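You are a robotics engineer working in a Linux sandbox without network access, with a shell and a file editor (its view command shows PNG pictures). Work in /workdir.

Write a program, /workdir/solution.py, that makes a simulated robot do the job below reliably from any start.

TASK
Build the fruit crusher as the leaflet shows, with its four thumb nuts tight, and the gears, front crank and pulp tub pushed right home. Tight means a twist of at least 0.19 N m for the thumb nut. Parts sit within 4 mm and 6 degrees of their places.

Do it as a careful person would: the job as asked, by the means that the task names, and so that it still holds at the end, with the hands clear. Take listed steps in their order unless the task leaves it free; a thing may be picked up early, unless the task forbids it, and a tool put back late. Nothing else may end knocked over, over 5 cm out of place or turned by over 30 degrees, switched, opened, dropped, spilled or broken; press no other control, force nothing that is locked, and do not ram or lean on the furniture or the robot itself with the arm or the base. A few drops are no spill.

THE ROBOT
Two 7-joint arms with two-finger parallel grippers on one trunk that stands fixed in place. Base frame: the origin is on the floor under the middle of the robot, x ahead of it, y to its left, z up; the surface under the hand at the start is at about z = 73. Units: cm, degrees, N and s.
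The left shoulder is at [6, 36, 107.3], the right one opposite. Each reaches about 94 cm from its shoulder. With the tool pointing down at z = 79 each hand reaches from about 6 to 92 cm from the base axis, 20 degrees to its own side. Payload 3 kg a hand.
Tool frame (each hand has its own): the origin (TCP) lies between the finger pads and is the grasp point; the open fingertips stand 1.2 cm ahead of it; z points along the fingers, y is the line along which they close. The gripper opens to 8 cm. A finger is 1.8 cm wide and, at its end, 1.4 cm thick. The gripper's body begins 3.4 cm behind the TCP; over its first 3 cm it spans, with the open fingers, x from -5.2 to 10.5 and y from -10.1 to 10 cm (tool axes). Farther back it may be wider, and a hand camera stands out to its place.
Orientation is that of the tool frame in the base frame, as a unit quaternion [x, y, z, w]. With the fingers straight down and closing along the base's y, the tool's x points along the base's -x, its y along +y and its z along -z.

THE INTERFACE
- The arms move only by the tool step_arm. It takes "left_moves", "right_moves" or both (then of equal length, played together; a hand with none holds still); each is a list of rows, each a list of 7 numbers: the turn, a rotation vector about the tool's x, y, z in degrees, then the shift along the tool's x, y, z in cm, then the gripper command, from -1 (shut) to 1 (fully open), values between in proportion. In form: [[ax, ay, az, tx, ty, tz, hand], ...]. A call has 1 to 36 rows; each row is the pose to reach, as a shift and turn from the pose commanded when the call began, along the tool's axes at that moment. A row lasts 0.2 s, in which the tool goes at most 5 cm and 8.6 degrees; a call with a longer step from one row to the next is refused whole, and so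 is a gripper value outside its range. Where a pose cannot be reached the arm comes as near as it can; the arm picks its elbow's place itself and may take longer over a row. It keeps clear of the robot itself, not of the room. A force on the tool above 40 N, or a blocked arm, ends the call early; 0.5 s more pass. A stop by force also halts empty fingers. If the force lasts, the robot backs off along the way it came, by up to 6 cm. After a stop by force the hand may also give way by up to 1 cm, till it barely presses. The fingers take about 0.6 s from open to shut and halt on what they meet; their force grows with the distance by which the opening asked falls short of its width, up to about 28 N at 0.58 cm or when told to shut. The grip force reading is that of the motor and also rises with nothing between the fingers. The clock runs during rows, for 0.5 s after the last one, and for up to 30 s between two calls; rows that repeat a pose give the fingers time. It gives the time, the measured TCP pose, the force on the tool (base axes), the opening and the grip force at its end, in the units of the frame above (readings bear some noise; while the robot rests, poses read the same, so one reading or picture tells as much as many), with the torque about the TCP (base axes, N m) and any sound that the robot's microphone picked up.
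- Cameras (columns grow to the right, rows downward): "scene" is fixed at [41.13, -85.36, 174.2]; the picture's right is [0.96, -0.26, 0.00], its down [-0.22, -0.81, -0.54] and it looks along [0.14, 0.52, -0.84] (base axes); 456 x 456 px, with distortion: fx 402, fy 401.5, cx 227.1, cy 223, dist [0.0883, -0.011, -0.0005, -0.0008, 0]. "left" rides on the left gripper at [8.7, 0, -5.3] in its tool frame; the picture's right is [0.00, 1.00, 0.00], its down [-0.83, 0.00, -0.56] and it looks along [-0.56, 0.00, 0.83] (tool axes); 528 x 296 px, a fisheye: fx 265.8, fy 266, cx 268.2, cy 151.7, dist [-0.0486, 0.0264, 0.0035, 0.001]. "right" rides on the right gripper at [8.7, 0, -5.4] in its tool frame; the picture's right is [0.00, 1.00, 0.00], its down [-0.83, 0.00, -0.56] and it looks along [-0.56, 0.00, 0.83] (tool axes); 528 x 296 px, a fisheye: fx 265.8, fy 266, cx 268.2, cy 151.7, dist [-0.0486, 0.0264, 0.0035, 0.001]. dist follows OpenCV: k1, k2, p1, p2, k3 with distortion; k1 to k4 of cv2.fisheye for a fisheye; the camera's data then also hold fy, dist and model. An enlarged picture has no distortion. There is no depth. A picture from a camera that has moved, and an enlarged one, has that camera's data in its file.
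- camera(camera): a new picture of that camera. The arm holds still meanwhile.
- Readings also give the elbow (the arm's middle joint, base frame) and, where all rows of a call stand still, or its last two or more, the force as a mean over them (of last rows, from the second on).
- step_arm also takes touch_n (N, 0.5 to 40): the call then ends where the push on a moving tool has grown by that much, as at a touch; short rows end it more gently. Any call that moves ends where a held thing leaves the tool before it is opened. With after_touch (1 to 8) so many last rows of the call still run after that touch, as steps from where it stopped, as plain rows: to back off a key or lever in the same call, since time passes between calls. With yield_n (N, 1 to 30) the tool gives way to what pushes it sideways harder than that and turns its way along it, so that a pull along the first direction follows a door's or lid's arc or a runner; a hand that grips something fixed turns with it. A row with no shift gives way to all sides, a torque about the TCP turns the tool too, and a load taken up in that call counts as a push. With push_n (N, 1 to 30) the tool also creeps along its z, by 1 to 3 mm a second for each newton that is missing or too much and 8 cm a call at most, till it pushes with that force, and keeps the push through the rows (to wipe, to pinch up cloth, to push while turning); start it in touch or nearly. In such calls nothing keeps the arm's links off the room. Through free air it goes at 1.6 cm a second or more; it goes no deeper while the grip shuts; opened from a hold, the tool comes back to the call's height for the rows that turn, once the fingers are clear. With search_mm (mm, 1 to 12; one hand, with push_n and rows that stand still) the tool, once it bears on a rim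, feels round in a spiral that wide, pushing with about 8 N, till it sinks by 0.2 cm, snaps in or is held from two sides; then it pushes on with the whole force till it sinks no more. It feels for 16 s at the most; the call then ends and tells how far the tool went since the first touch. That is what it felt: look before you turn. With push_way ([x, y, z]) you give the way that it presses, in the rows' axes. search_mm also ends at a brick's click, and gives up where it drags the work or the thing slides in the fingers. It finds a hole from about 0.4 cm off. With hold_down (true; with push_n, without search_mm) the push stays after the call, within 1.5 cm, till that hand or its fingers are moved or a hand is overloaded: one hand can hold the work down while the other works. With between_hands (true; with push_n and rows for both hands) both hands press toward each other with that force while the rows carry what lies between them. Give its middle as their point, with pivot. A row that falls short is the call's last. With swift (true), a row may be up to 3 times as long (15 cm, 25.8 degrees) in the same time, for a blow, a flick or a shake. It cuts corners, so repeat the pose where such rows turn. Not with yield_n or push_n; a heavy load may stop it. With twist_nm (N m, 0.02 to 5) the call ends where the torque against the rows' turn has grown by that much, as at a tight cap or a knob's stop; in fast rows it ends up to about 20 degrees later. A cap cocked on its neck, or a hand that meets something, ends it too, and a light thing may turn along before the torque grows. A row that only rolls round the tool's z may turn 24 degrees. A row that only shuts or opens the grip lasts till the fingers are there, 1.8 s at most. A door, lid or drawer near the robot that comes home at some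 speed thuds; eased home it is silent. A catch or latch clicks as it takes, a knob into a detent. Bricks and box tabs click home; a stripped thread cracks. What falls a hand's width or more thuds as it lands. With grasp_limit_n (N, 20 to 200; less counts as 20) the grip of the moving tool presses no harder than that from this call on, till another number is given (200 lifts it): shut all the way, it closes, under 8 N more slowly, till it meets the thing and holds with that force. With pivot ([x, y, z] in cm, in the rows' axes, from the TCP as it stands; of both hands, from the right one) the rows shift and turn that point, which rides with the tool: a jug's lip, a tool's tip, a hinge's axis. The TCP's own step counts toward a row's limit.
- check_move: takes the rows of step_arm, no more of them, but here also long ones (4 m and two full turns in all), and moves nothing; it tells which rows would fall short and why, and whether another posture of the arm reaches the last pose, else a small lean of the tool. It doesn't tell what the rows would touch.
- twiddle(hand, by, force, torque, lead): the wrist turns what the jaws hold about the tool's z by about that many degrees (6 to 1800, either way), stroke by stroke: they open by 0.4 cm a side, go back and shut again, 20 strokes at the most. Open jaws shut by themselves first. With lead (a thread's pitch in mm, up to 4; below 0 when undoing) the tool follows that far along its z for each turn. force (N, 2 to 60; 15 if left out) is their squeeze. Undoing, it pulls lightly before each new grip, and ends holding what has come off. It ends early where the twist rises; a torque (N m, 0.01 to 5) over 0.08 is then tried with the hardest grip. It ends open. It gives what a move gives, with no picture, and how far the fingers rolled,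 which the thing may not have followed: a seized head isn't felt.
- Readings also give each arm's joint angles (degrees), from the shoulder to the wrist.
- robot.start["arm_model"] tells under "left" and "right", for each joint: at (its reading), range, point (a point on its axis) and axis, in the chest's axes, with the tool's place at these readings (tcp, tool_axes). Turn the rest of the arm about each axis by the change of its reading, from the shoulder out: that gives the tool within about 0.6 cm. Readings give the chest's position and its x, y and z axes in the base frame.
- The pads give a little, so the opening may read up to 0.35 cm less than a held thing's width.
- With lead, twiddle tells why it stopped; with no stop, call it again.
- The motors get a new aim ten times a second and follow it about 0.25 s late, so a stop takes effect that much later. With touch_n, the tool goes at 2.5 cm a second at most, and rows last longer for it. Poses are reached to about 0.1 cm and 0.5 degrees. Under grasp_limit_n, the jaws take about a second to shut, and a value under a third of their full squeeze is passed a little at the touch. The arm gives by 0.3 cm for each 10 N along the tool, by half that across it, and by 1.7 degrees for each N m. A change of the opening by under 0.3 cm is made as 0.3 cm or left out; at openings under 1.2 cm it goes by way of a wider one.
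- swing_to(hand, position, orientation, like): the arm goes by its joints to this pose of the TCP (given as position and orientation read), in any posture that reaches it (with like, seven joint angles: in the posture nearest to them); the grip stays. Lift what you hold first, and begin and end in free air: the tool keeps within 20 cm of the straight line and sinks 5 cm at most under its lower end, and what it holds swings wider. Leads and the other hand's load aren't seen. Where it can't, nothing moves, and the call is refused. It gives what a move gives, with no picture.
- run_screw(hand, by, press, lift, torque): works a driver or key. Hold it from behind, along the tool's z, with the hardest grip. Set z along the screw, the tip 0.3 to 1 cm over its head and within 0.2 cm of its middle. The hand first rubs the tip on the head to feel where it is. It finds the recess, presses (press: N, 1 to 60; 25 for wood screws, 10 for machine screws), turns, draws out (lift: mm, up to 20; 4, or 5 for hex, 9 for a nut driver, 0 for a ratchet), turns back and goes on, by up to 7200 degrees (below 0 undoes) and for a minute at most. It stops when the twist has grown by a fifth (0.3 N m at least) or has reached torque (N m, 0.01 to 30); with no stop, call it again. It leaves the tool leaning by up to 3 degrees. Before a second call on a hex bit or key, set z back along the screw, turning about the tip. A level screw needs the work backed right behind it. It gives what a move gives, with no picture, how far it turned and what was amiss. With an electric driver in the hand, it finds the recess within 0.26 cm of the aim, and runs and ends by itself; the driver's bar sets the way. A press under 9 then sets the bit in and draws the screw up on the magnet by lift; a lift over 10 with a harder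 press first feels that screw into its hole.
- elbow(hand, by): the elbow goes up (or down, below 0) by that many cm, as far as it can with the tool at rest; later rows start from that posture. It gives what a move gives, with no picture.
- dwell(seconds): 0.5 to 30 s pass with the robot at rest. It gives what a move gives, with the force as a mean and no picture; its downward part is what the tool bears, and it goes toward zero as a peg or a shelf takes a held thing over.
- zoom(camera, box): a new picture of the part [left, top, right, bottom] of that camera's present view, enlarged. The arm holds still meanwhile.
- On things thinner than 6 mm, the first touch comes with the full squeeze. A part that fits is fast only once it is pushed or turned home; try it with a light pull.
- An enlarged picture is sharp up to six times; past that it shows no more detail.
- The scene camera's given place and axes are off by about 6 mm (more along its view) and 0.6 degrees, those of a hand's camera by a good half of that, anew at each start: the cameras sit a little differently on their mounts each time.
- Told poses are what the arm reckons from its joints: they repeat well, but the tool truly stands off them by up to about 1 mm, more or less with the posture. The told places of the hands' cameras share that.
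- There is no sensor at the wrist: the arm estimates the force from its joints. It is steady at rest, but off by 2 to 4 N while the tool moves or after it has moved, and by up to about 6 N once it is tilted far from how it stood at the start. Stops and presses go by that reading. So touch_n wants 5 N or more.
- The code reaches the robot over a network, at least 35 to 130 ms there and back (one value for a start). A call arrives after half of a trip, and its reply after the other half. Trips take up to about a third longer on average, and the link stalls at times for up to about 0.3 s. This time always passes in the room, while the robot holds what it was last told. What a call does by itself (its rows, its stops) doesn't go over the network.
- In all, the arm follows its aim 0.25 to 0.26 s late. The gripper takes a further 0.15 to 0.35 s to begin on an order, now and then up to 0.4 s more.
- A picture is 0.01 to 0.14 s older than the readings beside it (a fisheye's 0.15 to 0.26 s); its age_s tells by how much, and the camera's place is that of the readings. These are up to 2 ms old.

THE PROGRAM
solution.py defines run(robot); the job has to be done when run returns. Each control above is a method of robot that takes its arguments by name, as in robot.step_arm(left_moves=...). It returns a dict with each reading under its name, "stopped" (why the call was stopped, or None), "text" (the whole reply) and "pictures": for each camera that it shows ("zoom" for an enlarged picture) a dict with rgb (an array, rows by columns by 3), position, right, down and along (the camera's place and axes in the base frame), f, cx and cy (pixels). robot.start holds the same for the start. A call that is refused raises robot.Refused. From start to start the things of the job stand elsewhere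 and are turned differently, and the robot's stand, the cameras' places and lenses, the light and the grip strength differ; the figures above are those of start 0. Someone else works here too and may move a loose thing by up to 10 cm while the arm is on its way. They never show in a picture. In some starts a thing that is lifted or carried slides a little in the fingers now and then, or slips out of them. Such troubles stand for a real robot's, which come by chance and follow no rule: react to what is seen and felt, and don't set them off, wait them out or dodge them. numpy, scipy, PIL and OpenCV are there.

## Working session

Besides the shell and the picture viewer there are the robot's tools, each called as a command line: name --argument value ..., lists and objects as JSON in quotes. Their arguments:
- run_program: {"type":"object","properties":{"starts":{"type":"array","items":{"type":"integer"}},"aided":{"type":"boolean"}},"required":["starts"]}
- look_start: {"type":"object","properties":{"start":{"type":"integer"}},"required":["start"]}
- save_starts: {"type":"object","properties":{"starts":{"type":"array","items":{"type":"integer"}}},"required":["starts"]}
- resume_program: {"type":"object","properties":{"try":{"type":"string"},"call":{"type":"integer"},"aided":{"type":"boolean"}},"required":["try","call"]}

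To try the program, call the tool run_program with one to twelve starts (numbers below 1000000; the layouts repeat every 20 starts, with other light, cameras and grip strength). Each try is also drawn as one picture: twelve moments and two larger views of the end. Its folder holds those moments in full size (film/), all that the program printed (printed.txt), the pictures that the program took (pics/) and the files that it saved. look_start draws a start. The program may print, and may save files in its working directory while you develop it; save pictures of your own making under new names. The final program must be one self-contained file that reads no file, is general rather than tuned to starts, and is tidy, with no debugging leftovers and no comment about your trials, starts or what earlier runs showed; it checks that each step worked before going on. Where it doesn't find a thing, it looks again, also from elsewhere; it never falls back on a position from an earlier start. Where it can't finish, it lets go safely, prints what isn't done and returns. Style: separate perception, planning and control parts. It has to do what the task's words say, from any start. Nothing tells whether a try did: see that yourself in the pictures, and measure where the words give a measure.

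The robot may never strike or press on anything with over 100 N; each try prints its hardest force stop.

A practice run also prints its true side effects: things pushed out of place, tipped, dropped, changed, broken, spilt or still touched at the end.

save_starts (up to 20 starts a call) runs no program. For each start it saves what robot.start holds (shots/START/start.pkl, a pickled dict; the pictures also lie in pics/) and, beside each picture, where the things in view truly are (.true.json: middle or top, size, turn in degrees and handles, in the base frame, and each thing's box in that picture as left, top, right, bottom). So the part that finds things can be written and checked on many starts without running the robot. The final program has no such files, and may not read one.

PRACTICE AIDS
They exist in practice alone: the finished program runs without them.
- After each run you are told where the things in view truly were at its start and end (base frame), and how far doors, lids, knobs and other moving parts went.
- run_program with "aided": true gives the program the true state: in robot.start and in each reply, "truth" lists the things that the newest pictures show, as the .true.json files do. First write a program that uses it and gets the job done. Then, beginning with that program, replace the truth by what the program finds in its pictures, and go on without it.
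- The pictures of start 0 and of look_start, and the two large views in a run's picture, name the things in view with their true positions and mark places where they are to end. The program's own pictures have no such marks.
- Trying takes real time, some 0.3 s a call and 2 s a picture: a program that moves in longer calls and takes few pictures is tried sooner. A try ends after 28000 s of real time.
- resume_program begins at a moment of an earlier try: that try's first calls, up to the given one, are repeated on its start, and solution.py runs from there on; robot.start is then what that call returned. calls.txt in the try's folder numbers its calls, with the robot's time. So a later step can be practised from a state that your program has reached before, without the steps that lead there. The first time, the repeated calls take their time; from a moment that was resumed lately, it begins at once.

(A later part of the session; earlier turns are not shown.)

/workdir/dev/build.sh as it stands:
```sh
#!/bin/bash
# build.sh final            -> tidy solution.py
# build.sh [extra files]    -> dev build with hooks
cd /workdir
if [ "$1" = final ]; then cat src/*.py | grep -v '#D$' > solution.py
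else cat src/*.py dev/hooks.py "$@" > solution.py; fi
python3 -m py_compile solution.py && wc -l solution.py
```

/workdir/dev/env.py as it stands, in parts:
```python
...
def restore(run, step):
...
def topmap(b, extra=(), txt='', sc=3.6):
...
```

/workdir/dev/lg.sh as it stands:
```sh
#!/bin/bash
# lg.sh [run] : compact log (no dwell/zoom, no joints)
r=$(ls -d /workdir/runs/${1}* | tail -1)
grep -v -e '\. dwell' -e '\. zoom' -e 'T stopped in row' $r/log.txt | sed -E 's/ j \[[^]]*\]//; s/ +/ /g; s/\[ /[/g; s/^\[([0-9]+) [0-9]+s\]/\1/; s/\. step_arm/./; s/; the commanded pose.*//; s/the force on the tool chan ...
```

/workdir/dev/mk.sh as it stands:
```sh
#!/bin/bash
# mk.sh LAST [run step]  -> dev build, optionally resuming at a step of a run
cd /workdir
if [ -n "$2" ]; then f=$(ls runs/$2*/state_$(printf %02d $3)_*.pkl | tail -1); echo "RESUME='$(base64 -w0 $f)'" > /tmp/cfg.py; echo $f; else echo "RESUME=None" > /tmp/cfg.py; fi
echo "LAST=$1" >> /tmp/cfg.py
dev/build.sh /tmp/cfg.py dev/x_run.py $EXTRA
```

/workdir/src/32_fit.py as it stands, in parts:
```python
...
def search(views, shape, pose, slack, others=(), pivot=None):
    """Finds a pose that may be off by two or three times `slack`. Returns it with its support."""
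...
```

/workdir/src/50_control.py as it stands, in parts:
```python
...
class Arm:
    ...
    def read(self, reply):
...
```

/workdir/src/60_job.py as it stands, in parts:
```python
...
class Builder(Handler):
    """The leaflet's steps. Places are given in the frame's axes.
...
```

```bash
cd /workdir; dev/lg.sh 036_start179 200 | awk '($1>=549 && $1<=556) || ($1>=572 && $1<=581)'; dev/lg.sh 037_start188 200 | awk '$1>=637 && $1<=644'; grep -h 'load hopper' runs/03[367]*/log.txt | sed -E 's/.*hopper \[//; s/\]//' | awk '{printf "%s/%s ", $4, $5}'
```

```text
549 . l 10 [-0.11 0.01 0.08 0.01 -0.03 3.94 -0.62] {'touch_n': 10} p [82.88 18.92 80.46] F [0.4 0.1 0.7] w 1.46 g 0.1 
550 . l 1 [0. 0. 0. 0. 0. 0. -1.] p [82.88 18.94 80.47] F [0.4 0.6 1.1] w 0.29 g 26.4 
551 . l 7 [0. 0. -0. 1.73 0.01 -4.69 -1. ] p [82.92 18.89 85.47] F [-0.6 -0.6 -2.9] w 0.29 g 25.9 
553 load hopper [-0.03 -0.01 0.07 0.46 -0.12 0.09] 0.887
554 . l 13 [2.29 -1.72 -3.38 4.77 13.23 -14.47 -1. ] p [82.94 18.93 98.48] F [-1.3 -0.2 0.3] w 0.0 g 20.1 stopped in row 6 (left hand): the held thing left the tool
554 SETBACK hopper the part slipped out of the fingers
556 . l 14 [16.22 -10.29 -89.84 -2.74 1.52 -6.82 1. ] p [77.81 18.51 103.84] F [-2. -0.7 -1.2] w 8.01 g 0.1 
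572 . l 4 [-0.22 0.19 0.22 0.03 0.01 3.5 -0.62] p [78.33 27.1 84.34] F [-0.9 0. -2. ] w 1.45 g 0.1 
573 . l 10 [-0.17 0.04 -0.29 -0.01 0.03 3.98 -0.62] {'touch_n': 10} p [78.36 27.15 80.38] F [-1.8 0. -1.8] w 1.45 g 0.1 
574 . l 1 [0. 0. 0. 0. 0. 0. -1.] p [78.36 27.15 80.37] F [-1.4 -0.3 -1.6] w 0.27 g 25.8 
575 . l 7 [0. -0. -0. 0.02 0.01 -5. -1. ] p [78.3 27.08 85.29] F [-0.5 -0.7 -3.4] w 0.29 g 26.2 
577 load hopper [-0.03 -0.01 -0.03 0.34 -0.03 -0.12] 0.848
578 . l 16 [-0.09 -0.28 -20.56 -2.69 -31.45 -5.07 -1. ] p [55.7 5.09 90.25] F [-2.6 0.4 -1.6] w 0.29 g 26.2 
579 . l 17 [0.03 0.12 0.21 0. -0.06 6.79 -1. ] {'touch_n': 14} p [55.68 5.05 83.5 ] F [-2.3 -0.5 -0.4] w 0.0 g 19.7 stopped in row 17 (left hand): the held thing left the tool
579 SETBACK hopper the part slipped out of the fingers
581 . l 9 [1.72 30.13 -4.91 -1.49 7.19 -27.28 1. ] p [60.46 10.36 110.86] F [-2. -1.3 -1.5] w 7.94 g 0.0 
637 . l 11 [-0.01 -0.01 0.07 -0.04 -0.01 4.05 -0.62] {'touch_n': 10} p [75.44 27.33 80.5 ] F [0.9 -0.6 -1.5] w 1.48 g 0.1 
638 . l 1 [0. 0. 0. 0. 0. 0. -1.] p [75.44 27.34 80.45] F [0.9 -0.6 -1.7] w 0.28 g 27.8 
639 . l 7 [0. 0. 0. 0. -0. -5. -1.] p [75.44 27.28 85.49] F [0.3 -0.4 -4. ] w 0.28 g 27.7 
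641 load hopper [0.03 -0.01 -0.05 -0.42 -0.15 -0.15] 0.881
642 . l 13 [0.84 0.3 -24.63 -6.46 10.32 -14.74 -1. ] p [74.34 20.81 100.23] F [-0.4 -0.1 -1.2] w 0.0 g 22.0 stopped in row 9 (left hand): the held thing left the tool
642 T heard: thud | stopped in row 9 (left hand): the held thing left the tool
642 SETBACK hopper the part slipped out of the fingers
644 . l 20 [23.92 8.24 -136.87 -3.87 -10.96 -10.12 1. ] p [65.15 27.74 110.54] F [0. -1.3 -1.4] w 8.0 g 0.1 
0.6/0.27 0.5/0.24 0.5/0.16 0.53/-0.02 0.49/-0.05 0.47/-0.05 -0.69/0.66 -0.61/0.17 -0.75/0.09 -0.34/-0.24 -0.52/-0.11 -0.62/0.5 0.37/-0.3 0.41/-0.27 0.34/-0.17 -0.27/0.07 -0.39/0.13 -0.36/0.1 1.27/-0.05 1.35/-0.06 1.41/0.05 0.48/-0.02 0.33/0.04 0.42/0.04 0.47/0.26 0.55/0.13 0.54/0.12 -0.31/-0.22 -0.33/-0.35 -0.3/-0.36 0.46/-0.12 0.34/-0.03 0.43/-0.1 0.43/-0.14 0.46/-0.13 -0.32/-0.67 -0.54/0.02 -0.43/-0.07 -0.34/-0.11 -0.4/-0.07 -0.42/-0.08 -0.37/-0.37 -0.51/-0.35 -0.49/-0.31 0.4/0.08 0.49/-0.04 0.39/-0.05 -0.42/-0.15 -0.34/0.36 -0.39/0.57 -0.33/0.7 -0.42/-0.18 -0.5/-0.12 -0.41/-0.1 -0.54/-0.3 -0.57/-0.28 -0.54/-0.28 -0.16/-0.16 -0.45/-0.17 -0.35/-0.14 -0.37/0.26 -0.37/0.26 -0.4/0.26 0.47/0.04 0.54/0.07 0.52/-0.09 
```

```bash
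cd /workdir && for f in runs/02[79]*/log.txt runs/03[0367]*/log.txt; do g=$(grep -B4 -m1 'load hopper' $f | grep -o ' g [0-9.]*' | head -1); [ -n "$g" ] && echo "$g $(echo $f | cut -d/ -f2 | cut -c10-) slips=$(grep -c 'slipped out' $f)"; done | sort -k2 -n | tr '\n' ';'; sed -n '/^def hopper_shape/,/^def /p' src/20_models.py
```

```text
 g 0.1 162 slips=2; g 0.1 189 slips=0; g 22.8 141 slips=1; g 25.8 143 slips=0; g 26.4 169 slips=0; g 26.4 179 slips=2; g 27.1 177 slips=1; g 27.8 188 slips=3; g 27.9 173 slips=0; g 29.6 155 slips=0; g 30.8 198 slips=0; g 32.2 166 slips=0; g 32.3 190 slips=0; g 32.7 182 slips=0; g 33.2 184 slips=2; g 33.9 192 slips=0; g 35.1 180 slips=1; g 38.5 195 slips=0; g 39.0 154 slips=0; g 39.5 205 slips=0; g 39.8 165 slips=0; g 40.1 145 slips=0; g 40.4 171 slips=0; g 41.6 150 slips=0; g 41.8 176 slips=0; g 42.3 148 slips=0; g 43.0 167 slips=0; g 43.0 172 slips=0;def hopper_shape():
    levels = [(6.15, 4.2, 0), (6.15, 4.2, 1.2), (7.5, 7, 6.2), (7.5, 7, 7.8)]
    solids = []
    for tier, side in itertools.product(zip(levels, levels[1:]), SIGNS):
        solids.append(np.vstack([box((side * (x - 0.3), side * x), y, (z,)) for x, y, z in tier]))
        solids.append(np.vstack([box(x - 0.3, (side * (y - 0.3), side * y), (z,))
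                                 for x, y, z in tier]))
    return Shape(solids)


def tub_shape():
```

```bash
cd /workdir && cat dev/t_fallen.py | head -30; (timeout 500 python3 dev/t_fallen.py 1 > /tmp/f1.txt 2>&1 & timeout 500 python3 dev/t_fallen.py 2 > /tmp/f2.txt 2>&1; wait); cut -c1-150 /tmp/f1.txt /tmp/f2.txt | grep -c . ; grep -h -E 'FAIL|Error|shoulder' /tmp/f1.txt /tmp/f2.txt | cut -c1-220; dev/mk.sh 18
```

```text
__name__='x'
exec(open('/workdir/dev/fake.py').read())
rng=np.random.default_rng(int(sys.argv[1]))
for k in rng.choice(20,4,replace=False):
  for n,kind,atts in ((4,'block',RESTS['block'][1:]),(12,'nut',RESTS['nut'][1:]),(14,'gear',RESTS['gear'][:1])):
    b0=upto(k,n); import copy
    for ai,att in enumerate(atts):
        b=b0; B[0]=b
        saved=[(t,t.pose,t.fitted) for t in b.scene.things]; sa=[(a,a.tool,a.joints) for a in (b.left,b.right)]; arm=b.arm
        t=b.scene.loose(kind)[0]
        ob=Obstacles(b.scene.level,b.scene.bodies(t))
        while True:
            p=b.scene.frame@shift(rng.uniform(-20,20),rng.uniform(-30,25))@turn(Z,rng.uniform(0,360))@shift(z=-bounds(t.shape,att)[0][2])@att
            if ob.clearance([(t.shape,p)],1,False)>0.1 and np.abs(apply(inverse(b.scene.frame),p[:3,3])[:2]).max()>11: break
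        t.pose=p; OUT.clear(); name,f,*a=b.steps()[n]; t0=time.time()
        try: f(*a)
        except Setback as e: OUT.append(f'FAIL({e})'); b.load=None
        print(k,kind,ai,apply(inverse(b.scene.frame),p[:3,3]).round(0),f'{time.time()-t0:.0f}s',','.join(OUT),flush=True)
        for t,p,fi in saved: t.pose,t.fitted=p,fi
        for a,tl,j in sa: a.tool,a.joints=tl,j
        b.arm=arm
48
19 block 1 [-13.  -8.   2.] 44s R2.2>,R2.2>,R2.2>,R2.2>,R2.2>,R2.2>,FAIL(the block can't be taken up the right way)
2482 solution.py
```

```bash
cd /workdir; ls runs | tail -2; tail -3 solution.py
```

```text
039_start198
040_start198
                print('GAVE UP at', k, step[0]); break
    else: print('BUILT')
    b.attempt('clear', b.stand_clear)
```

run_program --starts '[220,221,223,227,231,234,238,239]'

```text
start 220: the program ran to its end; ended at 1454 s after 455 calls; force stops 0; side effects: none; picture: runs/041_start220/film.png
truly, at the start (base frame, cm): bearing block middle [42.2, 27.6, 74.3], turned 67.0 degrees; bearing block middle [51.3, 22.9, 74.3], turned -176.0 degrees; bearing block middle [47.3, -6.3, 74.3], turned 145.0 degrees; bearing block middle [74.0, -0.1, 74.3], turned 179.0 degrees; fluted roller middle [58.4, -55.7, 76.6], turned -1.0 degrees; gear middle [45.8, -59.0, 77.1], turned 3.0 degrees; keeper bar middle [35.3, 8.6, 73.5], turned -177.0 degrees; fluted roller middle [66.7, -55.8, 76.6], turned 179.0 degrees; gear middle [46.1, -64.4, 77.1], turned 3.0 degrees; keeper bar middle [42.0, -20.6, 73.5], turned -21.0 degrees; crank middle [46.1, -41.6, 74.1], turned 19.0 degrees; hopper middle [75.1, 26.7, 76.9], turned 54.0 degrees; pulp tub middle [61.3, -0.1, 75.5], turned -124.0 degrees; thumb nut middle [40.5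, 19.7, 74.6], turned -157.0 degrees; thumb nut middle [46.3, 17.7, 74.6], turned -70.0 degrees; thumb nut middle [42.2, 7.2, 74.6], turned -112.0 degrees
truly, at the end (base frame, cm): bearing block middle [62.6, -14.4, 84.2], turned 90.0 degrees; bearing block middle [57.3, -14.4, 84.2], turned -90.0 degrees; bearing block middle [62.6, -25.7, 84.2], turned -90.0 degrees; bearing block middle [57.4, -25.7, 84.2], turned 90.0 degrees; fluted roller middle [57.4, -21.7, 84.5], turned -180.0 degrees; gear middle [45.8, -59.0, 77.1], turned 3.0 degrees; keeper bar middle [60.0, -14.5, 86.0], turned -90.0 degrees; fluted roller middle [62.7, -21.6, 84.5], turned 0.0 degrees; gear middle [46.1, -64.4, 77.1], turned 3.0 degrees; keeper bar middle [60.0, -25.6, 86.0], turned 90.0 degrees; crank middle [46.1, -41.6, 74.1], turned 19.0 degrees; hopper middle [75.1, 26.7, 76.9], turned 54.0 degrees; pulp tub middle [61.4, -0.1, 75.5], turned -124.0 degrees; thumb nut middle [68.5, -14.4, 88.1], turned -165.0 degrees; thumb nut middle [51.5, -14.4, 88.1], turned -88.0 degrees; thumb nut middle [54.4, 2.3, 74.1], turned -119.0 degrees
rear right thumb nut: the part slipped out of the fingers
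front right thumb nut: no nut can be brought to its place
front right thumb nut: no nut can be brought to its place
front right thumb nut: no nut can be brought to its place
front right thumb nut: no nut can be brought to its place
front right thumb nut: no nut can be brought to its place
front right thumb nut: no nut can be brought to its place
GAVE UP at 12 front right thumb nut

start 221: the program ran to its end; ended at 1787 s after 618 calls; force stops 0; side effects: none; picture: runs/041_start221/film.png
truly, at the start (base frame, cm): bearing block middle [48.2, 6.6, 74.3], turned -52.0 degrees; bearing block middle [57.3, 5.5, 74.3], turned -2.0 degrees; bearing block middle [40.0, -7.6, 74.3], turned 64.0 degrees; bearing block middle [51.2, 17.3, 74.3], turned 144.0 degrees; fluted roller middle [60.7, -46.7, 76.6], turned -10.0 degrees; gear middle [46.7, -55.8, 77.1], turned -15.0 degrees; keeper bar middle [45.2, -28.9, 73.5], turned 107.0 degrees; fluted roller middle [69.0, -48.2, 76.6], turned 170.0 degrees; gear middle [45.4, -61.0, 77.1], turned -15.0 degrees; keeper bar middle [37.8, -43.9, 73.5], turned 178.0 degrees; crank middle [49.7, -46.1, 74.1], turned 8.0 degrees; hopper middle [68.3, 26.2, 76.9], turned -127.0 degrees; pulp tub middle [72.2, 4.6, 75.5], turned -98.0 degrees; thumb nut middle [48.6, 25.8, 74.6], turned 144.0 degrees; thumb nut middle [54.7, 26.6, 74.6], turned -101.0 degrees; thumb nut middle [42.5, 14.6, 74.6], turned 112.0 degrees
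truly, at the end (base frame, cm): bearing block middle [57.4, -9.4, 84.2], turned -90.0 degrees; bearing block middle [62.6, -20.6, 84.2], turned -90.0 degrees; bearing block middle [57.4, -20.6, 84.2], turned 90.0 degrees; bearing block middle [62.6, -9.4, 84.2], turned 90.0 degrees; fluted roller middle [62.6, -16.6, 84.5], turned 0.0 degrees; keeper bar middle [60.0, -9.4, 86.0], turned 90.0 degrees; fluted roller middle [57.4, -16.6, 84.5], turned 180.0 degrees; gear middle [57.4, -22.6, 84.5], turned 180.0 degrees; keeper bar middle [60.0, -20.6, 86.0], turned 90.0 degrees; crank middle [57.4, -27.2, 81.0], turned 6.0 degrees; hopper middle [60.1, -15.0, 91.4], turned -90.0 degrees; pulp tub middle [58.4, -15.1, 77.1], turned -90.0 degrees; thumb nut middle [68.5, -9.4, 88.1], turned 140.0 degrees; thumb nut middle [51.5, -9.4, 88.1], turned 152.0 degrees; thumb nut middle [68.5, -20.6, 88.1], turned 112.0 degrees; thumb nut middle [51.5, -20.6, 88.1], turned 88.0 degrees
BUILT

start 223: the program ran to its end; ended at 1984 s after 617 calls; force stops 0; side effects: none; picture: runs/041_start223/film.png
truly, at the start (base frame, cm): bearing block middle [59.2, 22.9, 74.3], turned 67.0 degrees; bearing block middle [36.6, 13.3, 74.3], turned -50.0 degrees; bearing block middle [77.5, 17.6, 74.3], turned 11.0 degrees; bearing block middle [59.5, 2.5, 74.3], turned -143.0 degrees; fluted roller middle [56.1, -39.7, 76.6], turned 1.0 degrees; gear middle [42.6, -43.2, 77.1], turned -15.0 degrees; keeper bar middle [39.9, -4.4, 73.5], turned -17.0 degrees; fluted roller middle [64.5, -39.6, 76.6], turned -179.0 degrees; gear middle [41.2, -48.4, 77.1], turned -15.0 degrees; keeper bar middle [44.1, -24.0, 73.5], turned -108.0 degrees; crank middle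 [42.5, -33.9, 74.1], turned 8.0 degrees; hopper middle [75.2, 34.6, 76.9], turned 13.0 degrees; pulp tub middle [64.4, 10.9, 75.5], turned -87.0 degrees; thumb nut middle [52.2, 29.4, 74.6], turned 1.0 degrees; thumb nut middle [43.4, 26.7, 74.6], turned -14.0 degrees; thumb nut middle [48.2, 17.7, 74.6], turned -114.0 degrees
truly, at the end (base frame, cm): bearing block middle [62.6, -4.4, 84.2], turned 90.0 degrees; bearing block middle [57.4, -4.4, 84.2], turned -90.0 degrees; bearing block middle [62.6, -15.6, 84.2], turned 90.0 degrees; bearing block middle [57.4, -15.6, 84.2], turned -90.0 degrees; fluted roller middle [57.4, -11.6, 84.5], turned 180.0 degrees; gear middle [62.5, -17.6, 84.5], turned 0.0 degrees; keeper bar middle [60.0, -4.4, 86.0], turned -90.0 degrees; fluted roller middle [62.5, -11.6, 84.5], turned 0.0 degrees; keeper bar middle [60.0, -15.6, 86.0], turned -90.0 degrees; crank middle [57.4, -22.2, 81.0], turned -5.0 degrees; hopper middle [60.0, -10.0, 91.4], turned 90.0 degrees; pulp tub middle [58.4, -9.9, 77.1], turned -90.0 degrees; thumb nut middle [68.5, -4.4, 88.1], turned -8.0 degrees; thumb nut middle [51.5, -4.4, 88.1], turned -32.0 degrees; thumb nut middle [68.5, -15.6, 88.1], turned 116.0 degrees; thumb nut middle [51.5, -15.6, 88.1], turned -155.0 degrees
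BUILT

start 227: the program ran to its end; ended at 2187 s after 756 calls; force stops 0; side effects: none; picture: runs/041_start227/film.png
truly, at the start (base frame, cm): bearing block middle [46.4, 28.6, 74.3], turned 60.0 degrees; bearing block middle [35.9, 35.9, 74.3], turned 144.0 degrees; bearing block middle [34.2, -3.1, 74.3], turned -7.0 degrees; bearing block middle [67.7, 7.8, 74.3], turned 34.0 degrees; fluted roller middle [49.5, -44.2, 76.6], turned 5.0 degrees; gear middle [37.6, -44.7, 77.1], turned 8.0 degrees; keeper bar middle [27.7, -11.4, 73.5], turned 16.0 degrees; fluted roller middle [57.8, -43.6, 76.6], turned -175.0 degrees; gear middle [38.3, -50.1, 77.1], turned 8.0 degrees; keeper bar middle [54.3, -26.4, 73.5], turned -101.0 degrees; crank middle [35.6, -30.7, 74.1], turned -3.0 degrees; hopper middle [67.3, 29.6, 76.9], turned 157.0 degrees; pulp tub middle [47.3, 10.1, 75.5], turned -112.0 degrees; thumb nut middle [42.3, 37.5, 74.6], turned -79.0 degrees; thumb nut middle [36.2, 22.9, 74.6], turned -84.0 degrees; thumb nut middle [31.4, 21.9, 74.6], turned 78.0 degrees
truly, at the end (base frame, cm): bearing block middle [47.4, -4.4, 84.2], turned 90.0 degrees; bearing block middle [52.6, -4.4, 84.2], turned 90.0 degrees; bearing block middle [47.4, -15.6, 84.2], turned 90.0 degrees; bearing block middle [52.6, -15.6, 84.2], turned 90.0 degrees; fluted roller middle [47.4, -11.6, 84.5], turned 180.0 degrees; gear middle [52.5, -17.6, 84.5], turned 0.0 degrees; keeper bar middle [49.9, -4.4, 86.0], turned 90.0 degrees; fluted roller middle [52.5, -11.6, 84.5], turned 0.0 degrees; gear middle [47.4, -17.6, 84.5], turned 180.0 degrees; keeper bar middle [50.0, -15.6, 86.0], turned -90.0 degrees; crank middle [47.3, -22.2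, 81.0], turned 179.0 degrees; hopper middle [50.1, -10.0, 91.4], turned 90.0 degrees; pulp tub middle [48.4, -10.3, 77.1], turned -90.0 degrees; thumb nut middle [58.5, -4.4, 88.1], turned -92.0 degrees; thumb nut middle [41.5, -4.4, 88.1], turned -149.0 degrees; thumb nut middle [58.5, -15.6, 88.1], turned 13.0 degrees
front right bearing block: the part slipped out of the fingers
front right bearing block: the part slipped out of the fingers
BUILT

start 231: the program ran to its end; ended at 642 s after 329 calls; force stops 0; side effects: gr bearing on the floor; picture: runs/041_start231/film.png
truly, at the start (base frame, cm): bearing block middle [46.9, 18.8, 74.3], turned -132.0 degrees; bearing block middle [53.6, 41.0, 74.3], turned 71.0 degrees; bearing block middle [44.1, 40.3, 74.3], turned -112.0 degrees; bearing block middle [51.3, 31.2, 74.3], turned -122.0 degrees; fluted roller middle [59.9, -33.9, 76.6], turned -2.0 degrees; gear middle [44.2, -43.5, 77.1], turned -32.0 degrees; keeper bar middle [36.3, -10.5, 73.5], turned -2.0 degrees; fluted roller middle [68.2, -34.2, 76.6], turned 178.0 degrees; gear middle [41.4, -48.1, 77.1], turned -32.0 degrees; keeper bar middle [53.7, -20.2, 73.5], turned -88.0 degrees; crank middle [41.7, -31.3, 74.1], turned -1.0 degrees; hopper middle [62.9, 30.4, 76.9], turned 90.0 degrees; pulp tub middle [66.9, 13.7, 75.5], turned -88.0 degrees; thumb nut middle [39.7, 34.4, 74.6], turned -83.0 degrees; thumb nut middle [53.0, 15.1, 74.6], turned -126.0 degrees; thumb nut middle [38.8, 20.5, 74.6], turned 17.0 degrees
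truly, at the end (base frame, cm): bearing block middle [57.4, 0.6, 84.2], turned 90.0 degrees; bearing block middle [105.8, 45.6, 1.3], turned -102.0 degrees; bearing block middle [62.6, 0.5, 84.2], turned -90.0 degrees; bearing block middle [62.6, -10.7, 84.2], turned -90.0 degrees; fluted roller middle [59.9, -33.9, 76.6], turned -2.0 degrees; gear middle [44.2, -43.5, 77.1], turned -32.0 degrees; keeper bar middle [36.3, -10.5, 73.5], turned -2.0 degrees; fluted roller middle [68.2, -34.2, 76.6], turned 178.0 degrees; gear middle [41.4, -48.1, 77.1], turned -32.0 degrees; keeper bar middle [53.7, -20.2, 73.5], turned -88.0 degrees; crank middle [41.7, -31.3, 74.1], turned -1.0 degrees; hopper middle [63.0, 30.4, 76.9], turned 91.0 degrees; pulp tub middle [66.9, 13.7, 75.5], turned -88.0 degrees; thumb nut middle [39.7, 34.4, 74.6], turned -83.0 degrees; thumb nut middle [53.0, 15.1, 74.6], turned -126.0 degrees; thumb nut middle [38.8, 20.5, 74.6], turned 17.0 degrees
rear right bearing block: the part slipped out of the fingers
front right bearing block: the part slipped out of the fingers
front right bearing block: no block can be brought to its place
front right bearing block: no block can be brought to its place
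front right bearing block: no block can be brought to its place
front right bearing block: no block can be brought to its place
front right bearing block: no block can be brought to its place
GAVE UP at 4 front right bearing block

start 234: the program ran to its end; ended at 2108 s after 651 calls; force stops 0; side effects: none; picture: runs/041_start234/film.png
truly, at the start (base frame, cm): bearing block middle [43.3, 20.0, 74.3], turned 70.0 degrees; bearing block middle [47.5, 2.9, 74.3], turned 53.0 degrees; bearing block middle [42.4, 30.1, 74.3], turned 8.0 degrees; bearing block middle [49.4, 9.8, 74.3], turned -59.0 degrees; fluted roller middle [57.1, -40.2, 76.6], turned 7.0 degrees; gear middle [39.0, -48.4, 77.1], turned 7.0 degrees; keeper bar middle [35.5, -5.8, 73.5], turned -2.0 degrees; fluted roller middle [65.4, -39.2, 76.6], turned -173.0 degrees; gear middle [39.6, -53.8, 77.1], turned 7.0 degrees; keeper bar middle [40.2, -6.9, 73.5], turned 6.0 degrees; crank middle [37.9, -33.0, 74.1], turned -11.0 degrees; hopper middle [67.1, 32.2, 76.9], turned 170.0 degrees; pulp tub middle [59.1, 13.4, 75.5], turned -176.0 degrees; thumb nut middle [41.7, 35.6, 74.6], turned -84.0 degrees; thumb nut middle [43.7, 14.3, 74.6], turned -89.0 degrees; thumb nut middle [35.6, 15.9, 74.6], turned -100.0 degrees
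truly, at the end (base frame, cm): bearing block middle [52.4, -4.4, 84.2], turned 90.0 degrees; bearing block middle [52.4, -15.6, 84.2], turned -90.0 degrees; bearing block middle [57.6, -4.4, 84.2], turned 90.0 degrees; bearing block middle [57.6, -15.6, 84.2], turned -90.0 degrees; fluted roller middle [52.4, -11.6, 84.5], turned 180.0 degrees; keeper bar middle [55.0, -4.5, 86.0], turned -90.0 degrees; fluted roller middle [57.6, -11.6, 84.5], turned 0.0 degrees; keeper bar middle [55.1, -15.6, 86.0], turned 90.0 degrees; crank middle [52.3, -22.3, 81.1], turned -155.0 degrees; hopper middle [54.9, -10.0, 91.4], turned 90.0 degrees; pulp tub middle [53.4, -10.1, 77.1], turned -90.0 degrees; thumb nut middle [63.5, -4.4, 88.1], turned -96.0 degrees; thumb nut middle [46.5, -15.6, 88.1], turned -107.0 degrees; thumb nut middle [46.5, -4.4, 88.1], turned -104.0 degrees; thumb nut middle [63.5, -15.6, 88.1], turned -80.0 degrees
BUILT

start 238: the program ran to its end; ended at 2007 s after 680 calls; force stops 1, the hardest at 40 N; side effects: none; picture: runs/041_start238/film.png
truly, at the start (base frame, cm): bearing block middle [28.3, 25.8, 74.3], turned 114.0 degrees; bearing block middle [23.3, 20.0, 74.3], turned -57.0 degrees; bearing block middle [41.3, 20.3, 74.3], turned -174.0 degrees; bearing block middle [60.1, -13.1, 74.3], turned -67.0 degrees; fluted roller middle [45.0, -51.4, 76.6], turned -18.0 degrees; gear middle [25.7, -59.3, 77.1], turned 1.0 degrees; keeper bar middle [24.2, -22.6, 73.5], turned 5.0 degrees; fluted roller middle [52.9, -54.0, 76.6], turned 162.0 degrees; gear middle [25.8, -64.7, 77.1], turned 1.0 degrees; keeper bar middle [29.8, -26.3, 73.5], turned -1.0 degrees; crank middle [31.4, -46.4, 74.1], turned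 -13.0 degrees; hopper middle [54.5, 18.8, 76.9], turned -13.0 degrees; pulp tub middle [48.9, -3.1, 75.5], turned -72.0 degrees; thumb nut middle [34.4, 12.9, 74.6], turned -64.0 degrees; thumb nut middle [25.8, 9.5, 74.6], turned -88.0 degrees; thumb nut middle [32.7, -9.3, 74.6], turned -85.0 degrees
truly, at the end (base frame, cm): bearing block middle [47.6, -19.4, 84.2], turned 90.0 degrees; bearing block middle [42.4, -19.4, 84.2], turned -90.0 degrees; bearing block middle [42.4, -30.6, 84.2], turned -90.0 degrees; bearing block middle [47.6, -30.6, 84.2], turned -90.0 degrees; fluted roller middle [47.6, -26.6, 84.5], turned 0.0 degrees; keeper bar middle [45.1, -19.4, 86.0], turned 90.0 degrees; fluted roller middle [42.4, -26.6, 84.5], turned 180.0 degrees; gear middle [42.4, -32.6, 84.6], turned 180.0 degrees; keeper bar middle [45.0, -30.6, 86.0], turned -90.0 degrees; crank middle [42.3, -37.2, 81.0], turned -178.0 degrees; hopper middle [45.0, -25.0, 91.4], turned -90.0 degrees; pulp tub middle [43.4, -24.9, 77.1], turned -90.0 degrees; thumb nut middle [53.5, -19.4, 88.1], turned -63.0 degrees; thumb nut middle [36.5, -19.4, 88.1], turned -106.0 degrees; thumb nut middle [36.5, -30.6, 88.1], turned -159.0 degrees; thumb nut middle [53.5, -30.6, 88.1], turned 60.0 degrees
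rear right thumb nut: the nut is not where it was
BUILT

start 239: the program ran to its end; ended at 1859 s after 601 calls; force stops 0; side effects: none; picture: runs/041_start239/film.png
truly, at the start (base frame, cm): bearing block middle [46.8, 20.7, 74.3], turned 124.0 degrees; bearing block middle [62.9, 1.8, 74.3], turned 132.0 degrees; bearing block middle [53.4, -11.6, 74.3], turned 165.0 degrees; bearing block middle [65.0, 8.2, 74.3], turned -127.0 degrees; fluted roller middle [64.9, -58.7, 76.6], turned -11.0 degrees; gear middle [47.2, -58.2, 77.1], turned -10.0 degrees; keeper bar middle [43.7, -27.0, 73.5], turned -6.0 degrees; fluted roller middle [73.1, -60.3, 76.6], turned 169.0 degrees; gear middle [46.2, -63.5, 77.1], turned -10.0 degrees; keeper bar middle [48.8, -19.8, 73.5], turned 3.0 degrees; crank middle [46.4, -43.7, 74.1], turned 15.0 degrees; hopper middle [81.6, 12.1, 76.9], turned -102.0 degrees; pulp tub middle [73.1, -8.8, 75.5], turned -102.0 degrees; thumb nut middle [54.4, 12.7, 74.6], turned -78.0 degrees; thumb nut middle [47.9, 13.8, 74.6], turned -81.0 degrees; thumb nut middle [54.7, 4.4, 74.6], turned -73.0 degrees
truly, at the end (base frame, cm): bearing block middle [67.5, -19.4, 84.2], turned 90.0 degrees; bearing block middle [67.6, -30.6, 84.2], turned 90.0 degrees; bearing block middle [62.4, -30.6, 84.2], turned 90.0 degrees; bearing block middle [62.4, -19.4, 84.2], turned -90.0 degrees; fluted roller middle [67.5, -26.6, 84.5], turned 0.0 degrees; gear middle [67.6, -32.6, 84.5], turned 0.0 degrees; keeper bar middle [64.9, -19.5, 86.0], turned -90.0 degrees; fluted roller middle [62.4, -26.6, 84.5], turned 180.0 degrees; gear middle [62.3, -32.6, 84.5], turned 180.0 degrees; keeper bar middle [65.0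, -30.6, 86.0], turned -90.0 degrees; crank middle [62.3, -37.3, 81.0], turned -16.0 degrees; hopper middle [65.1, -25.0, 91.4], turned -90.0 degrees; pulp tub middle [63.4, -25.1, 77.1], turned -90.0 degrees; thumb nut middle [56.5, -19.4, 88.1], turned -89.0 degrees; thumb nut middle [73.5, -19.4, 88.1], turned -78.0 degrees; thumb nut middle [73.5, -30.6, 88.1], turned -80.0 degrees
rear right bearing block: the jaws missed the block
BUILT
```

```bash
cd /workdir; dev/lg.sh 041_start231 230 | awk '/===== 3 /{f=1} f' | grep -E 'action|SETBACK|make out|left the tool|heard|=====' | head -40; dev/lg.sh 041_start220 230 | awk '/===== 11 /{f=1} f' | grep -E 'action|SETBACK|make out|left the tool|heard|=====' | head -10; dev/lg.sh 041_start238 230 | grep -B5 -A4 'passed its limit'
```

```text
131 ===== 3 rear right bearing block
131 action Move left block [53.47 41.05 74.29] 4.061 DETOUR
144 . l 14 [-15.49 0.55 37.89 26.91 0.58 3.29 -1. ] p [50.73 27.33 85.48] F [1.7 1.9 -1.8] w 0.0 g 21.0 stopped in row 9 (left hand): the held thing left the tool
144 SETBACK rear right bearing block the part slipped out of the fingers
157 make out block [([52.9, 23.0, 74.2], [0.0, 1.0, -0.01], 0.77), ([52.9, 23.0, 74.2], [0.0, 1.0, -0.0], 0.75), ([52.9, 23.0, 74.2], [-0.0, 1.0, 0.02], 0.51), ([52.9, 23.0, 74.2], [-0.0, 1.0, 0.01], 0.5)]
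157 action Move right block [51.26 31.22 74.29] 4.982 DETOUR
176 action Move right block [43.88 14.96 74.3 ] -0.537 direct
201 ===== 4 front right bearing block
201 action Move left block [52.92 23.04 74.24] 2.717 DETOUR
215 . l 17 [0.38 0.24 -60.58 -10.28 0.6 -7.06 -1. ] p [50.88 21.39 85.57] F [1.9 -0.5 -0.6] w 0.0 g 19.0 stopped in row 5 (left hand): the held thing left the tool
215 SETBACK front right bearing block the part slipped out of the fingers
216 T heard: thud
228 make out block [([50.5, 4.0, 75.7], [-0.99, -0.11, 0.1], 0.26), ([50.3, 3.7, 75.4], [-1.0, -0.04, 0.03], 0.24), ([50.5, 3.9, 75.5], [-0.99, 0.11, -0.04], 0.23), ([50.1, 3.3, 75.2], [-0.98, -0.06, -0.19], 0.22)]
237 make out block [([49.9, 3.3, 75.2], [-0.09, 1.0, 0.04], 0.19), ([50.5, 3.0, 75.1], [-0.03, 1.0, -0.08], 0.18), ([49.9, 3.1, 75.1], [0.04, 0.18, 0.98], 0.15), ([50.2, 3.1, 74.8], [0.08, 0.05, 1.0], 0.15)]
256 make out block []
265 make out block [([68.7, 3.8, 75.9], [0.01, 1.0, 0.0], 0.16), ([68.6, 3.8, 75.9], [-0.01, 1.0, -0.01], 0.15), ([68.7, 3.8, 75.9], [0.02, 1.0, 0.04], 0.12), ([68.7, 3.8, 75.9], [-0.02, 1.0, -0.06], 0.11)]
283 make out block []
295 make out block [([50.6, -13.3, 74.1], [0.03, 0.98, 0.22], 0.27), ([50.7, -13.2, 75.7], [-0.04, 1.0, 0.0], 0.26), ([50.7, -13.7, 74.4], [0.06, 1.0, -0.0], 0.25), ([50.5, -13.1, 74.9], [-0.0, 0.98, 0.17], 0.16)]
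311 make out block [([45.1, -31.6, 76.1], [-1.0, 0.02, 0.04], 0.3), ([45.2, -31.5, 76.2], [-1.0, 0.02, -0.01], 0.27), ([44.9, -31.4, 76.0], [-0.96, -0.12, 0.27], 0.26), ([45.2, -31.6, 75.3], [-0.99, -0.01, -0.14], 0.25)]
324 make out block [([61.6, -28.8, 75.1], [-0.13, -0.16, 0.98], 0.56), ([61.5, -28.7, 74.6], [0.04, 0.01, 1.0], 0.54), ([61.2, -28.5, 74.9], [-0.09, -0.02, -1.0], 0.47), ([61.2, -28.3, 75.6], [-0.06, -0.06, -1.0], 0.46)]
324 SETBACK front right bearing block no block can be brought to its place
325 SETBACK front right bearing block no block can be brought to its place
326 SETBACK front right bearing block no block can be brought to its place
327 SETBACK front right bearing block no block can be brought to its place
328 SETBACK front right bearing block no block can be brought to its place
397 ===== 11 rear right thumb nut
397 action Move right nut [42.08 7.07 74.67] -0.438 direct
407 . r 13 [0.84 -0.4 -0.3 -11.6 -7.89 -15.01 -1. ] p [44.4 5.94 96.27] F [1.4 0.6 -0.9] w 0.0 g 24.1 stopped in row 8 (right hand): the held thing left the tool
407 T heard: thud | stopped in row 8 (right hand): the held thing left the tool
407 SETBACK rear right thumb nut the part slipped out of the fingers
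420 make out nut [([54.4, 2.3, 74.1], [-0.07, 0.96, 0.28], 0.9), ([54.4, 2.3, 74.1], [-0.05, 0.96, 0.27], 0.89), ([55.1, 0.8, 76.5], [-0.18, 0.98, 0.11], 0.39), ([54.8, 2.1, 75.1], [0.08, 1.0, 0.04], 0.29)]
420 action Move right nut [40.54 0.16 74.68] 0.389 direct
449 ===== 12 front right thumb nut
449 SETBACK front right thumb nut no nut can be brought to its place
450 SETBACK front right thumb nut no nut can be brought to its place
283 slide [-0. 0.02 0.02 0.06 0.02 0.17] 
284 . l 9 [0.06 -0.02 0.17 0. -0.01 0.87 -1. ] {'touch_n': 9} p [45.05 -19.42 88.73] F [-0.4 -0.7 -1.2] w 1.68 g 22.9 
284 slide [0. 0.02 0.01 0.18 0.13 -0.4 ] 
285 . l 6 [0.18 -0.14 -0.4 0.01 0. 1.36 -1. ] {'touch_n': 9} p [45.04 -19.48 87.45] F [-0.2 -0.6 2.2] w 1.68 g 22.7 
285 slide [0. -0.05 0.08 -0.28 -0.32 0.06] 
286 . l 1 [0. 0. 0. 0. 0. 0. -0.38] p [45.04 -19.4 87.42] F [-0.7 0.1 0.6] w 2.21 g 0.0 stopped in row 1 (left hand): the force on the tool passed its limit at 40 N (the readings are from after the stop)
286 T stops so far: 1, the hardest at 40 N | stopped in row 1 (left hand): the force on the tool passed its limit at 40 N (the readings are from after the stop)
287 . l 8 [0. 0. 0. 0. 0. -7.5 -0.38] p [44.94 -19.25 94.91] F [0.6 -1.1 -1.1] w 2.52 g 0.1 
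287 T stops so far: 1, the hardest at 40 N
288 T stops so far: 1, the hardest at 40 N
289 frame [0. -0. -0.02 -0.07 0.13 0.04] 0.743
```

```bash
cd /workdir && dev/lg.sh 041_start231 200 | awk '($1>=139 && $1<=144) || ($1>=210 && $1<=216)'; cat > /tmp/p.py <<'E'
exec(open('/workdir/dev/env.py').read())
a=restore('041_start220',12); b=restore('041_start231',4)
ims=[topmap(a,txt='220'),topmap(b,txt='231')]
row=np.hstack(ims)
fs=['runs/041_start220/o0420.jpg','runs/041_start231/o0324.jpg','runs/041_start231/o0214.jpg']
r2=np.hstack([cv2.resize(cv2.imread(f),(312,312)) for f in fs])
cv2.imwrite('/tmp/a.png',np.vstack([row,r2]))
E
python3 /tmp/p.py
```

```text
139 . l 10 [0.14 0.04 -0.01 0. 0.01 4. 0.12] {'touch_n': 10} p [53.82 41.91 74.53] F [1.8 0.6 -1. ] w 4.48 g 0.1 
140 . l 1 [0. 0. 0. 0. 0. 0. -1.] p [53.87 41.96 74.54] F [2.1 1. -0.6] w 3.3 g 26.8 
141 . l 7 [-0. 0. 0. 1.88 -0.03 -4.63 -1. ] p [53.85 41.94 79.52] F [2.1 0.8 -2. ] w 3.3 g 26.2 
143 load block [-0.03 0.03 -0.03 -0.44 -0.4 0.14] 0.931
144 . l 14 [-15.49 0.55 37.89 26.91 0.58 3.29 -1. ] p [50.73 27.33 85.48] F [1.7 1.9 -1.8] w 0.0 g 21.0 stopped in row 9 (left hand): the held thing left the tool
144 SETBACK rear right bearing block the part slipped out of the fingers
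210 . l 10 [-0.06 0.09 -0.19 0.04 -0.01 3.95 -0.05] {'touch_n': 10} p [52.1 22.42 74.54] F [2.6 0.4 -0.9] w 3.84 g 0.0 
211 . l 1 [0. 0. 0. 0. 0. 0. -1.] p [52.09 22.42 74.55] F [2.7 0.2 -0.7] w 2.56 g 27.4 
212 . l 7 [-0. 0. 0. -0.04 -0. -5. -1. ] p [52.05 22.46 79.51] F [1.6 0.2 -0.5] w 2.56 g 26.9 
214 load block [-0.07 0.02 0.05 -0.63 -0.18 -0.42] 0.948
215 . l 17 [0.38 0.24 -60.58 -10.28 0.6 -7.06 -1. ] p [50.88 21.39 85.57] F [1.9 -0.5 -0.6] w 0.0 g 19.0 stopped in row 5 (left hand): the held thing left the tool
215 SETBACK front right bearing block the part slipped out of the fingers
216 T heard: thud
```

View /tmp/a.png

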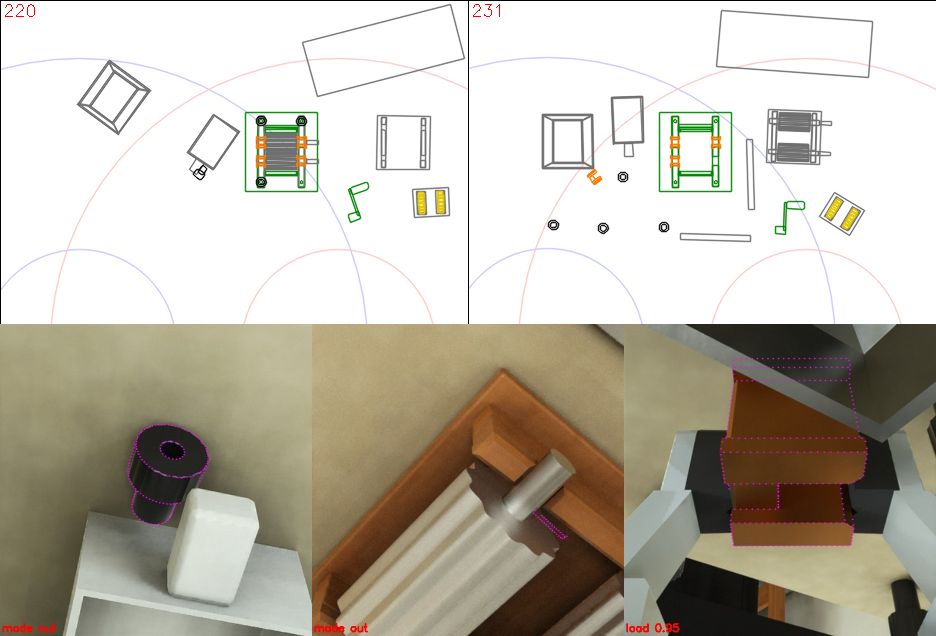

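```bash
cd /workdir && cat > dev/slips.py <<'E'
import re,glob,sys,numpy as np
for f in sorted(sum((glob.glob(f'/workdir/runs/{p}*/log.txt') for p in sys.argv[1:]),[])):
    L=open(f).read().split('\n'); prev=None
    for i,l in enumerate(L):
        m=re.search(r'step_arm [lr] (\d+) .* p \[([^]]*)\].* w ([\d.]+) g ([\d.]+)',l)
        if not m: continue
        p=np.array(m[2].split(),float)
        if 'left the tool' in l:
            row=re.search(r'in row (\d+)',l)[1]; kind=next(x for x in L[i:] if 'SETBACK' in x).split(' the part')[0].split()[-1]
            found=None
            for x in L[i:]:
                q=re.search(r'make out \w+ \[\(\[([^]]*)\], \[([^]]*)\], ([\d.]+)',x)
                if q and float(q[3])>0.5: found=np.array(q[1].split(','),float),q[2],q[3]; break
            print(f.split('/')[3][9:],kind,f'row {row}/{m[1]} g{g} h{p[2]-74.5:.0f} moved{np.linalg.norm((p-prev)[:2]):.0f}', found and f'from stop {np.linalg.norm((found[0]-p)[:2]):.1f} from start {np.linalg.norm((found[0]-prev)[:2]):.1f} up [{found[1]}] {found[2]}')
        prev,g=p,m[4]
E
python3 dev/slips.py 030 033 036 037 041; grep -h ' load ' runs/03[67]*/log.txt runs/041*/log.txt | sed -E 's/[][]//g' | awk '{d=sqrt($5^2+$6^2+$7^2); if (d>0.3 && $4!="roller") print $1,$4,$5,$6,$7,$8,$9,$10}' | awk '{k=$2; if (k!=pk || $1-pn>12 || $1<pn) print; pk=k; pn=$1}' | head -40
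```

```text
141 gear row 5/20 g30.2 h18 moved3 from stop 2.9 from start 0.0 up [0.26, -0.01, 0.97] 0.67
146 block row 6/7 g43.4 h6 moved0 from stop 7.2 from start 7.2 up [0.0, -0.0, 1.0] 0.92
146 crank row 13/13 g43.6 h12 moved16 from stop 9.9 from start 21.6 up [0.01, 0.01, 1.0] 0.76
162 block row 5/7 g37.2 h5 moved0 from stop 0.3 from start 0.3 up [-0.0, 0.0, 1.0] 0.87
162 bar row 6/7 g36.3 h5 moved0 from stop 8.9 from start 8.8 up [0.0, -0.0, 1.0] 0.77
177 block row 8/20 g26.6 h19 moved5 from stop 2.4 from start 2.4 up [-0.0, -0.01, 1.0] 0.84
179 hopper row 6/13 g25.9 h24 moved0 from stop 12.6 from start 12.6 up [-0.0, 0.0, 1.0] 0.84
179 hopper row 17/17 g26.2 h9 moved0 from stop 7.0 from start 6.9 up [-0.0, -0.0, 1.0] 0.79
180 crank row 7/7 g34.8 h5 moved0 from stop 2.6 from start 2.6 up [-0.0, -0.01, 1.0] 0.74
184 block row 6/7 g32.9 h5 moved0 from stop 0.9 from start 0.9 up [0.01, 0.0, 1.0] 0.87
184 gear row 6/7 g32.7 h9 moved0 from stop 1.0 from start 1.0 up [0.5, 0.0, 0.87] 0.79
186 block row 5/14 g37.2 h19 moved10 from stop 4.8 from start 4.9 up [0.0, -0.0, 1.0] 0.85
186 nut row 6/7 g37.3 h6 moved0 from stop 7.5 from start 7.6 up [0.0, -0.0, -1.0] 0.74
188 block row 7/21 g27.8 h19 moved3 from stop 15.8 from start 18.4 up [-0.01, -0.0, 1.0] 0.89
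188 block row 12/14 g28.1 h11 moved21 from stop 5.7 from start 26.6 up [0.0, 1.0, 0.01] 0.64
188 hopper row 9/13 g27.7 h26 moved7 from stop 9.8 from start 4.5 up [0.0, 0.0, 1.0] 0.87
220 nut row 8/13 g33.9 h22 moved3 from stop 10.6 from start 13.2 up [-0.07, 0.96, 0.28] 0.9
227 block row 6/7 g24.0 h5 moved0 from stop 0.8 from start 0.8 up [-0.0, -0.0, 1.0] 0.85
227 block row 20/20 g23.5 h18 moved35 from stop 22.6 from start 38.2 up [-1.0, -0.0, -0.0] 0.81
231 block row 9/14 g26.2 h11 moved15 from stop 4.8 from start 19.0 up [0.0, 1.0, -0.01] 0.77
231 block row 5/17 g26.9 h11 moved2 from stop 51.3 from start 52.1 up [-0.13, -0.16, 0.98] 0.56
321 bar -0.14 0.02 0.42 0.13 -13.19 -0.35
340 bar 0.03 0.01 0.33 0.09 -13.48 -0.15
358 bar -0.19 0.03 0.41 0.89 -13.26 0.45
376 bar -0.1 0.01 0.32 0.16 -13.89 -0.17
394 bar 0.02 0.01 0.34 -0.31 -14.16 -0.44
412 bar -0.07 0.02 0.32 -0.22 -13.97 -0.45
315 bar -0.29 -0.05 0.14 -1.22 0.46 -0.43
107 block 0.04 -0.03 0.37 0.19 0.13 0.14
498 nut -0.21 -0.02 0.27 0.68 -5.79 -0.98
524 nut -0.27 0.01 0.37 0.84 -5.11 2.67
555 nut -0.1 -0. 0.31 0.95 -4.55 2.32
122 block 0.15 -0.01 0.44 0.04 -1.92 0.12
574 hopper 0.04 -0.02 0.42 -1.24 0.22 -0.08
598 tub -0.29 -0.01 0.12 0.22 1.44 0.08
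704 hopper 0.34 -0. 0.09 -0.44 0.16 -0.15
736 tub -0.47 0.17 0.06 -0.02 2.29 -0.24
283 bar -0.36 0.02 0.06 2.28 0.49 0.72
```

```bash
cd /workdir && cat > /tmp/x.py <<'E'

def _attempt(self, name, step, *where):
    if name == 'clear': return True
    try: step(*where)
    except Setback as e:
        print(e); self.robot.dwell(seconds=3)
    return False
Builder.attempt = _attempt
E
EXTRA=/tmp/x.py dev/mk.sh 4 041_start231 4
```

```text
runs/041_start231/state_04_201.pkl
2490 solution.py
```

resume_program --try "041_start231" --call 201

```text
start 231: the program ran to its end; ended at 412 s after 15 calls; force stops 0; side effects: none; picture: runs/042_start231/film.png
truly, at the start (base frame, cm): bearing block middle [46.9, 18.8, 74.3], turned -132.0 degrees; bearing block middle [53.6, 41.0, 74.3], turned 71.0 degrees; bearing block middle [44.1, 40.3, 74.3], turned -112.0 degrees; bearing block middle [51.3, 31.2, 74.3], turned -122.0 degrees; fluted roller middle [59.9, -33.9, 76.6], turned -2.0 degrees; gear middle [44.2, -43.5, 77.1], turned -32.0 degrees; keeper bar middle [36.3, -10.5, 73.5], turned -2.0 degrees; fluted roller middle [68.2, -34.2, 76.6], turned 178.0 degrees; gear middle [41.4, -48.1, 77.1], turned -32.0 degrees; keeper bar middle [53.7, -20.2, 73.5], turned -88.0 degrees; crank middle [41.7, -31.3, 74.1], turned -1.0 degrees; hopper middle [62.9, 30.4, 76.9], turned 90.0 degrees; pulp tub middle [66.9, 13.7, 75.5], turned -88.0 degrees; thumb nut middle [39.7, 34.4, 74.6], turned -83.0 degrees; thumb nut middle [53.0, 15.1, 74.6], turned -126.0 degrees; thumb nut middle [38.8, 20.5, 74.6], turned 17.0 degrees
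truly, at the end (base frame, cm): bearing block middle [57.4, 0.6, 84.2], turned 90.0 degrees; bearing block middle [56.5, 12.3, 74.2], turned 68.0 degrees; bearing block middle [62.6, 0.5, 84.2], turned -90.0 degrees; bearing block middle [62.6, -10.7, 84.2], turned -90.0 degrees; fluted roller middle [59.9, -33.9, 76.6], turned -2.0 degrees; gear middle [44.2, -43.5, 77.1], turned -32.0 degrees; keeper bar middle [36.3, -10.5, 73.5], turned -2.0 degrees; fluted roller middle [68.2, -34.2, 76.6], turned 178.0 degrees; gear middle [41.4, -48.1, 77.1], turned -32.0 degrees; keeper bar middle [53.7, -20.2, 73.5], turned -88.0 degrees; crank middle [41.7, -31.3, 74.1], turned -1.0 degrees; hopper middle [63.0, 30.4, 76.9], turned 91.0 degrees; pulp tub middle [68.1, 11.6, 75.5], turned -69.0 degrees; thumb nut middle [39.7, 34.4, 74.6], turned -83.0 degrees; thumb nut middle [49.5, 8.1, 74.2], turned 117.0 degrees; thumb nut middle [38.8, 20.5, 74.6], turned 17.0 degrees
the part slipped out of the fingers
GAVE UP at 4 front right bearing block
```

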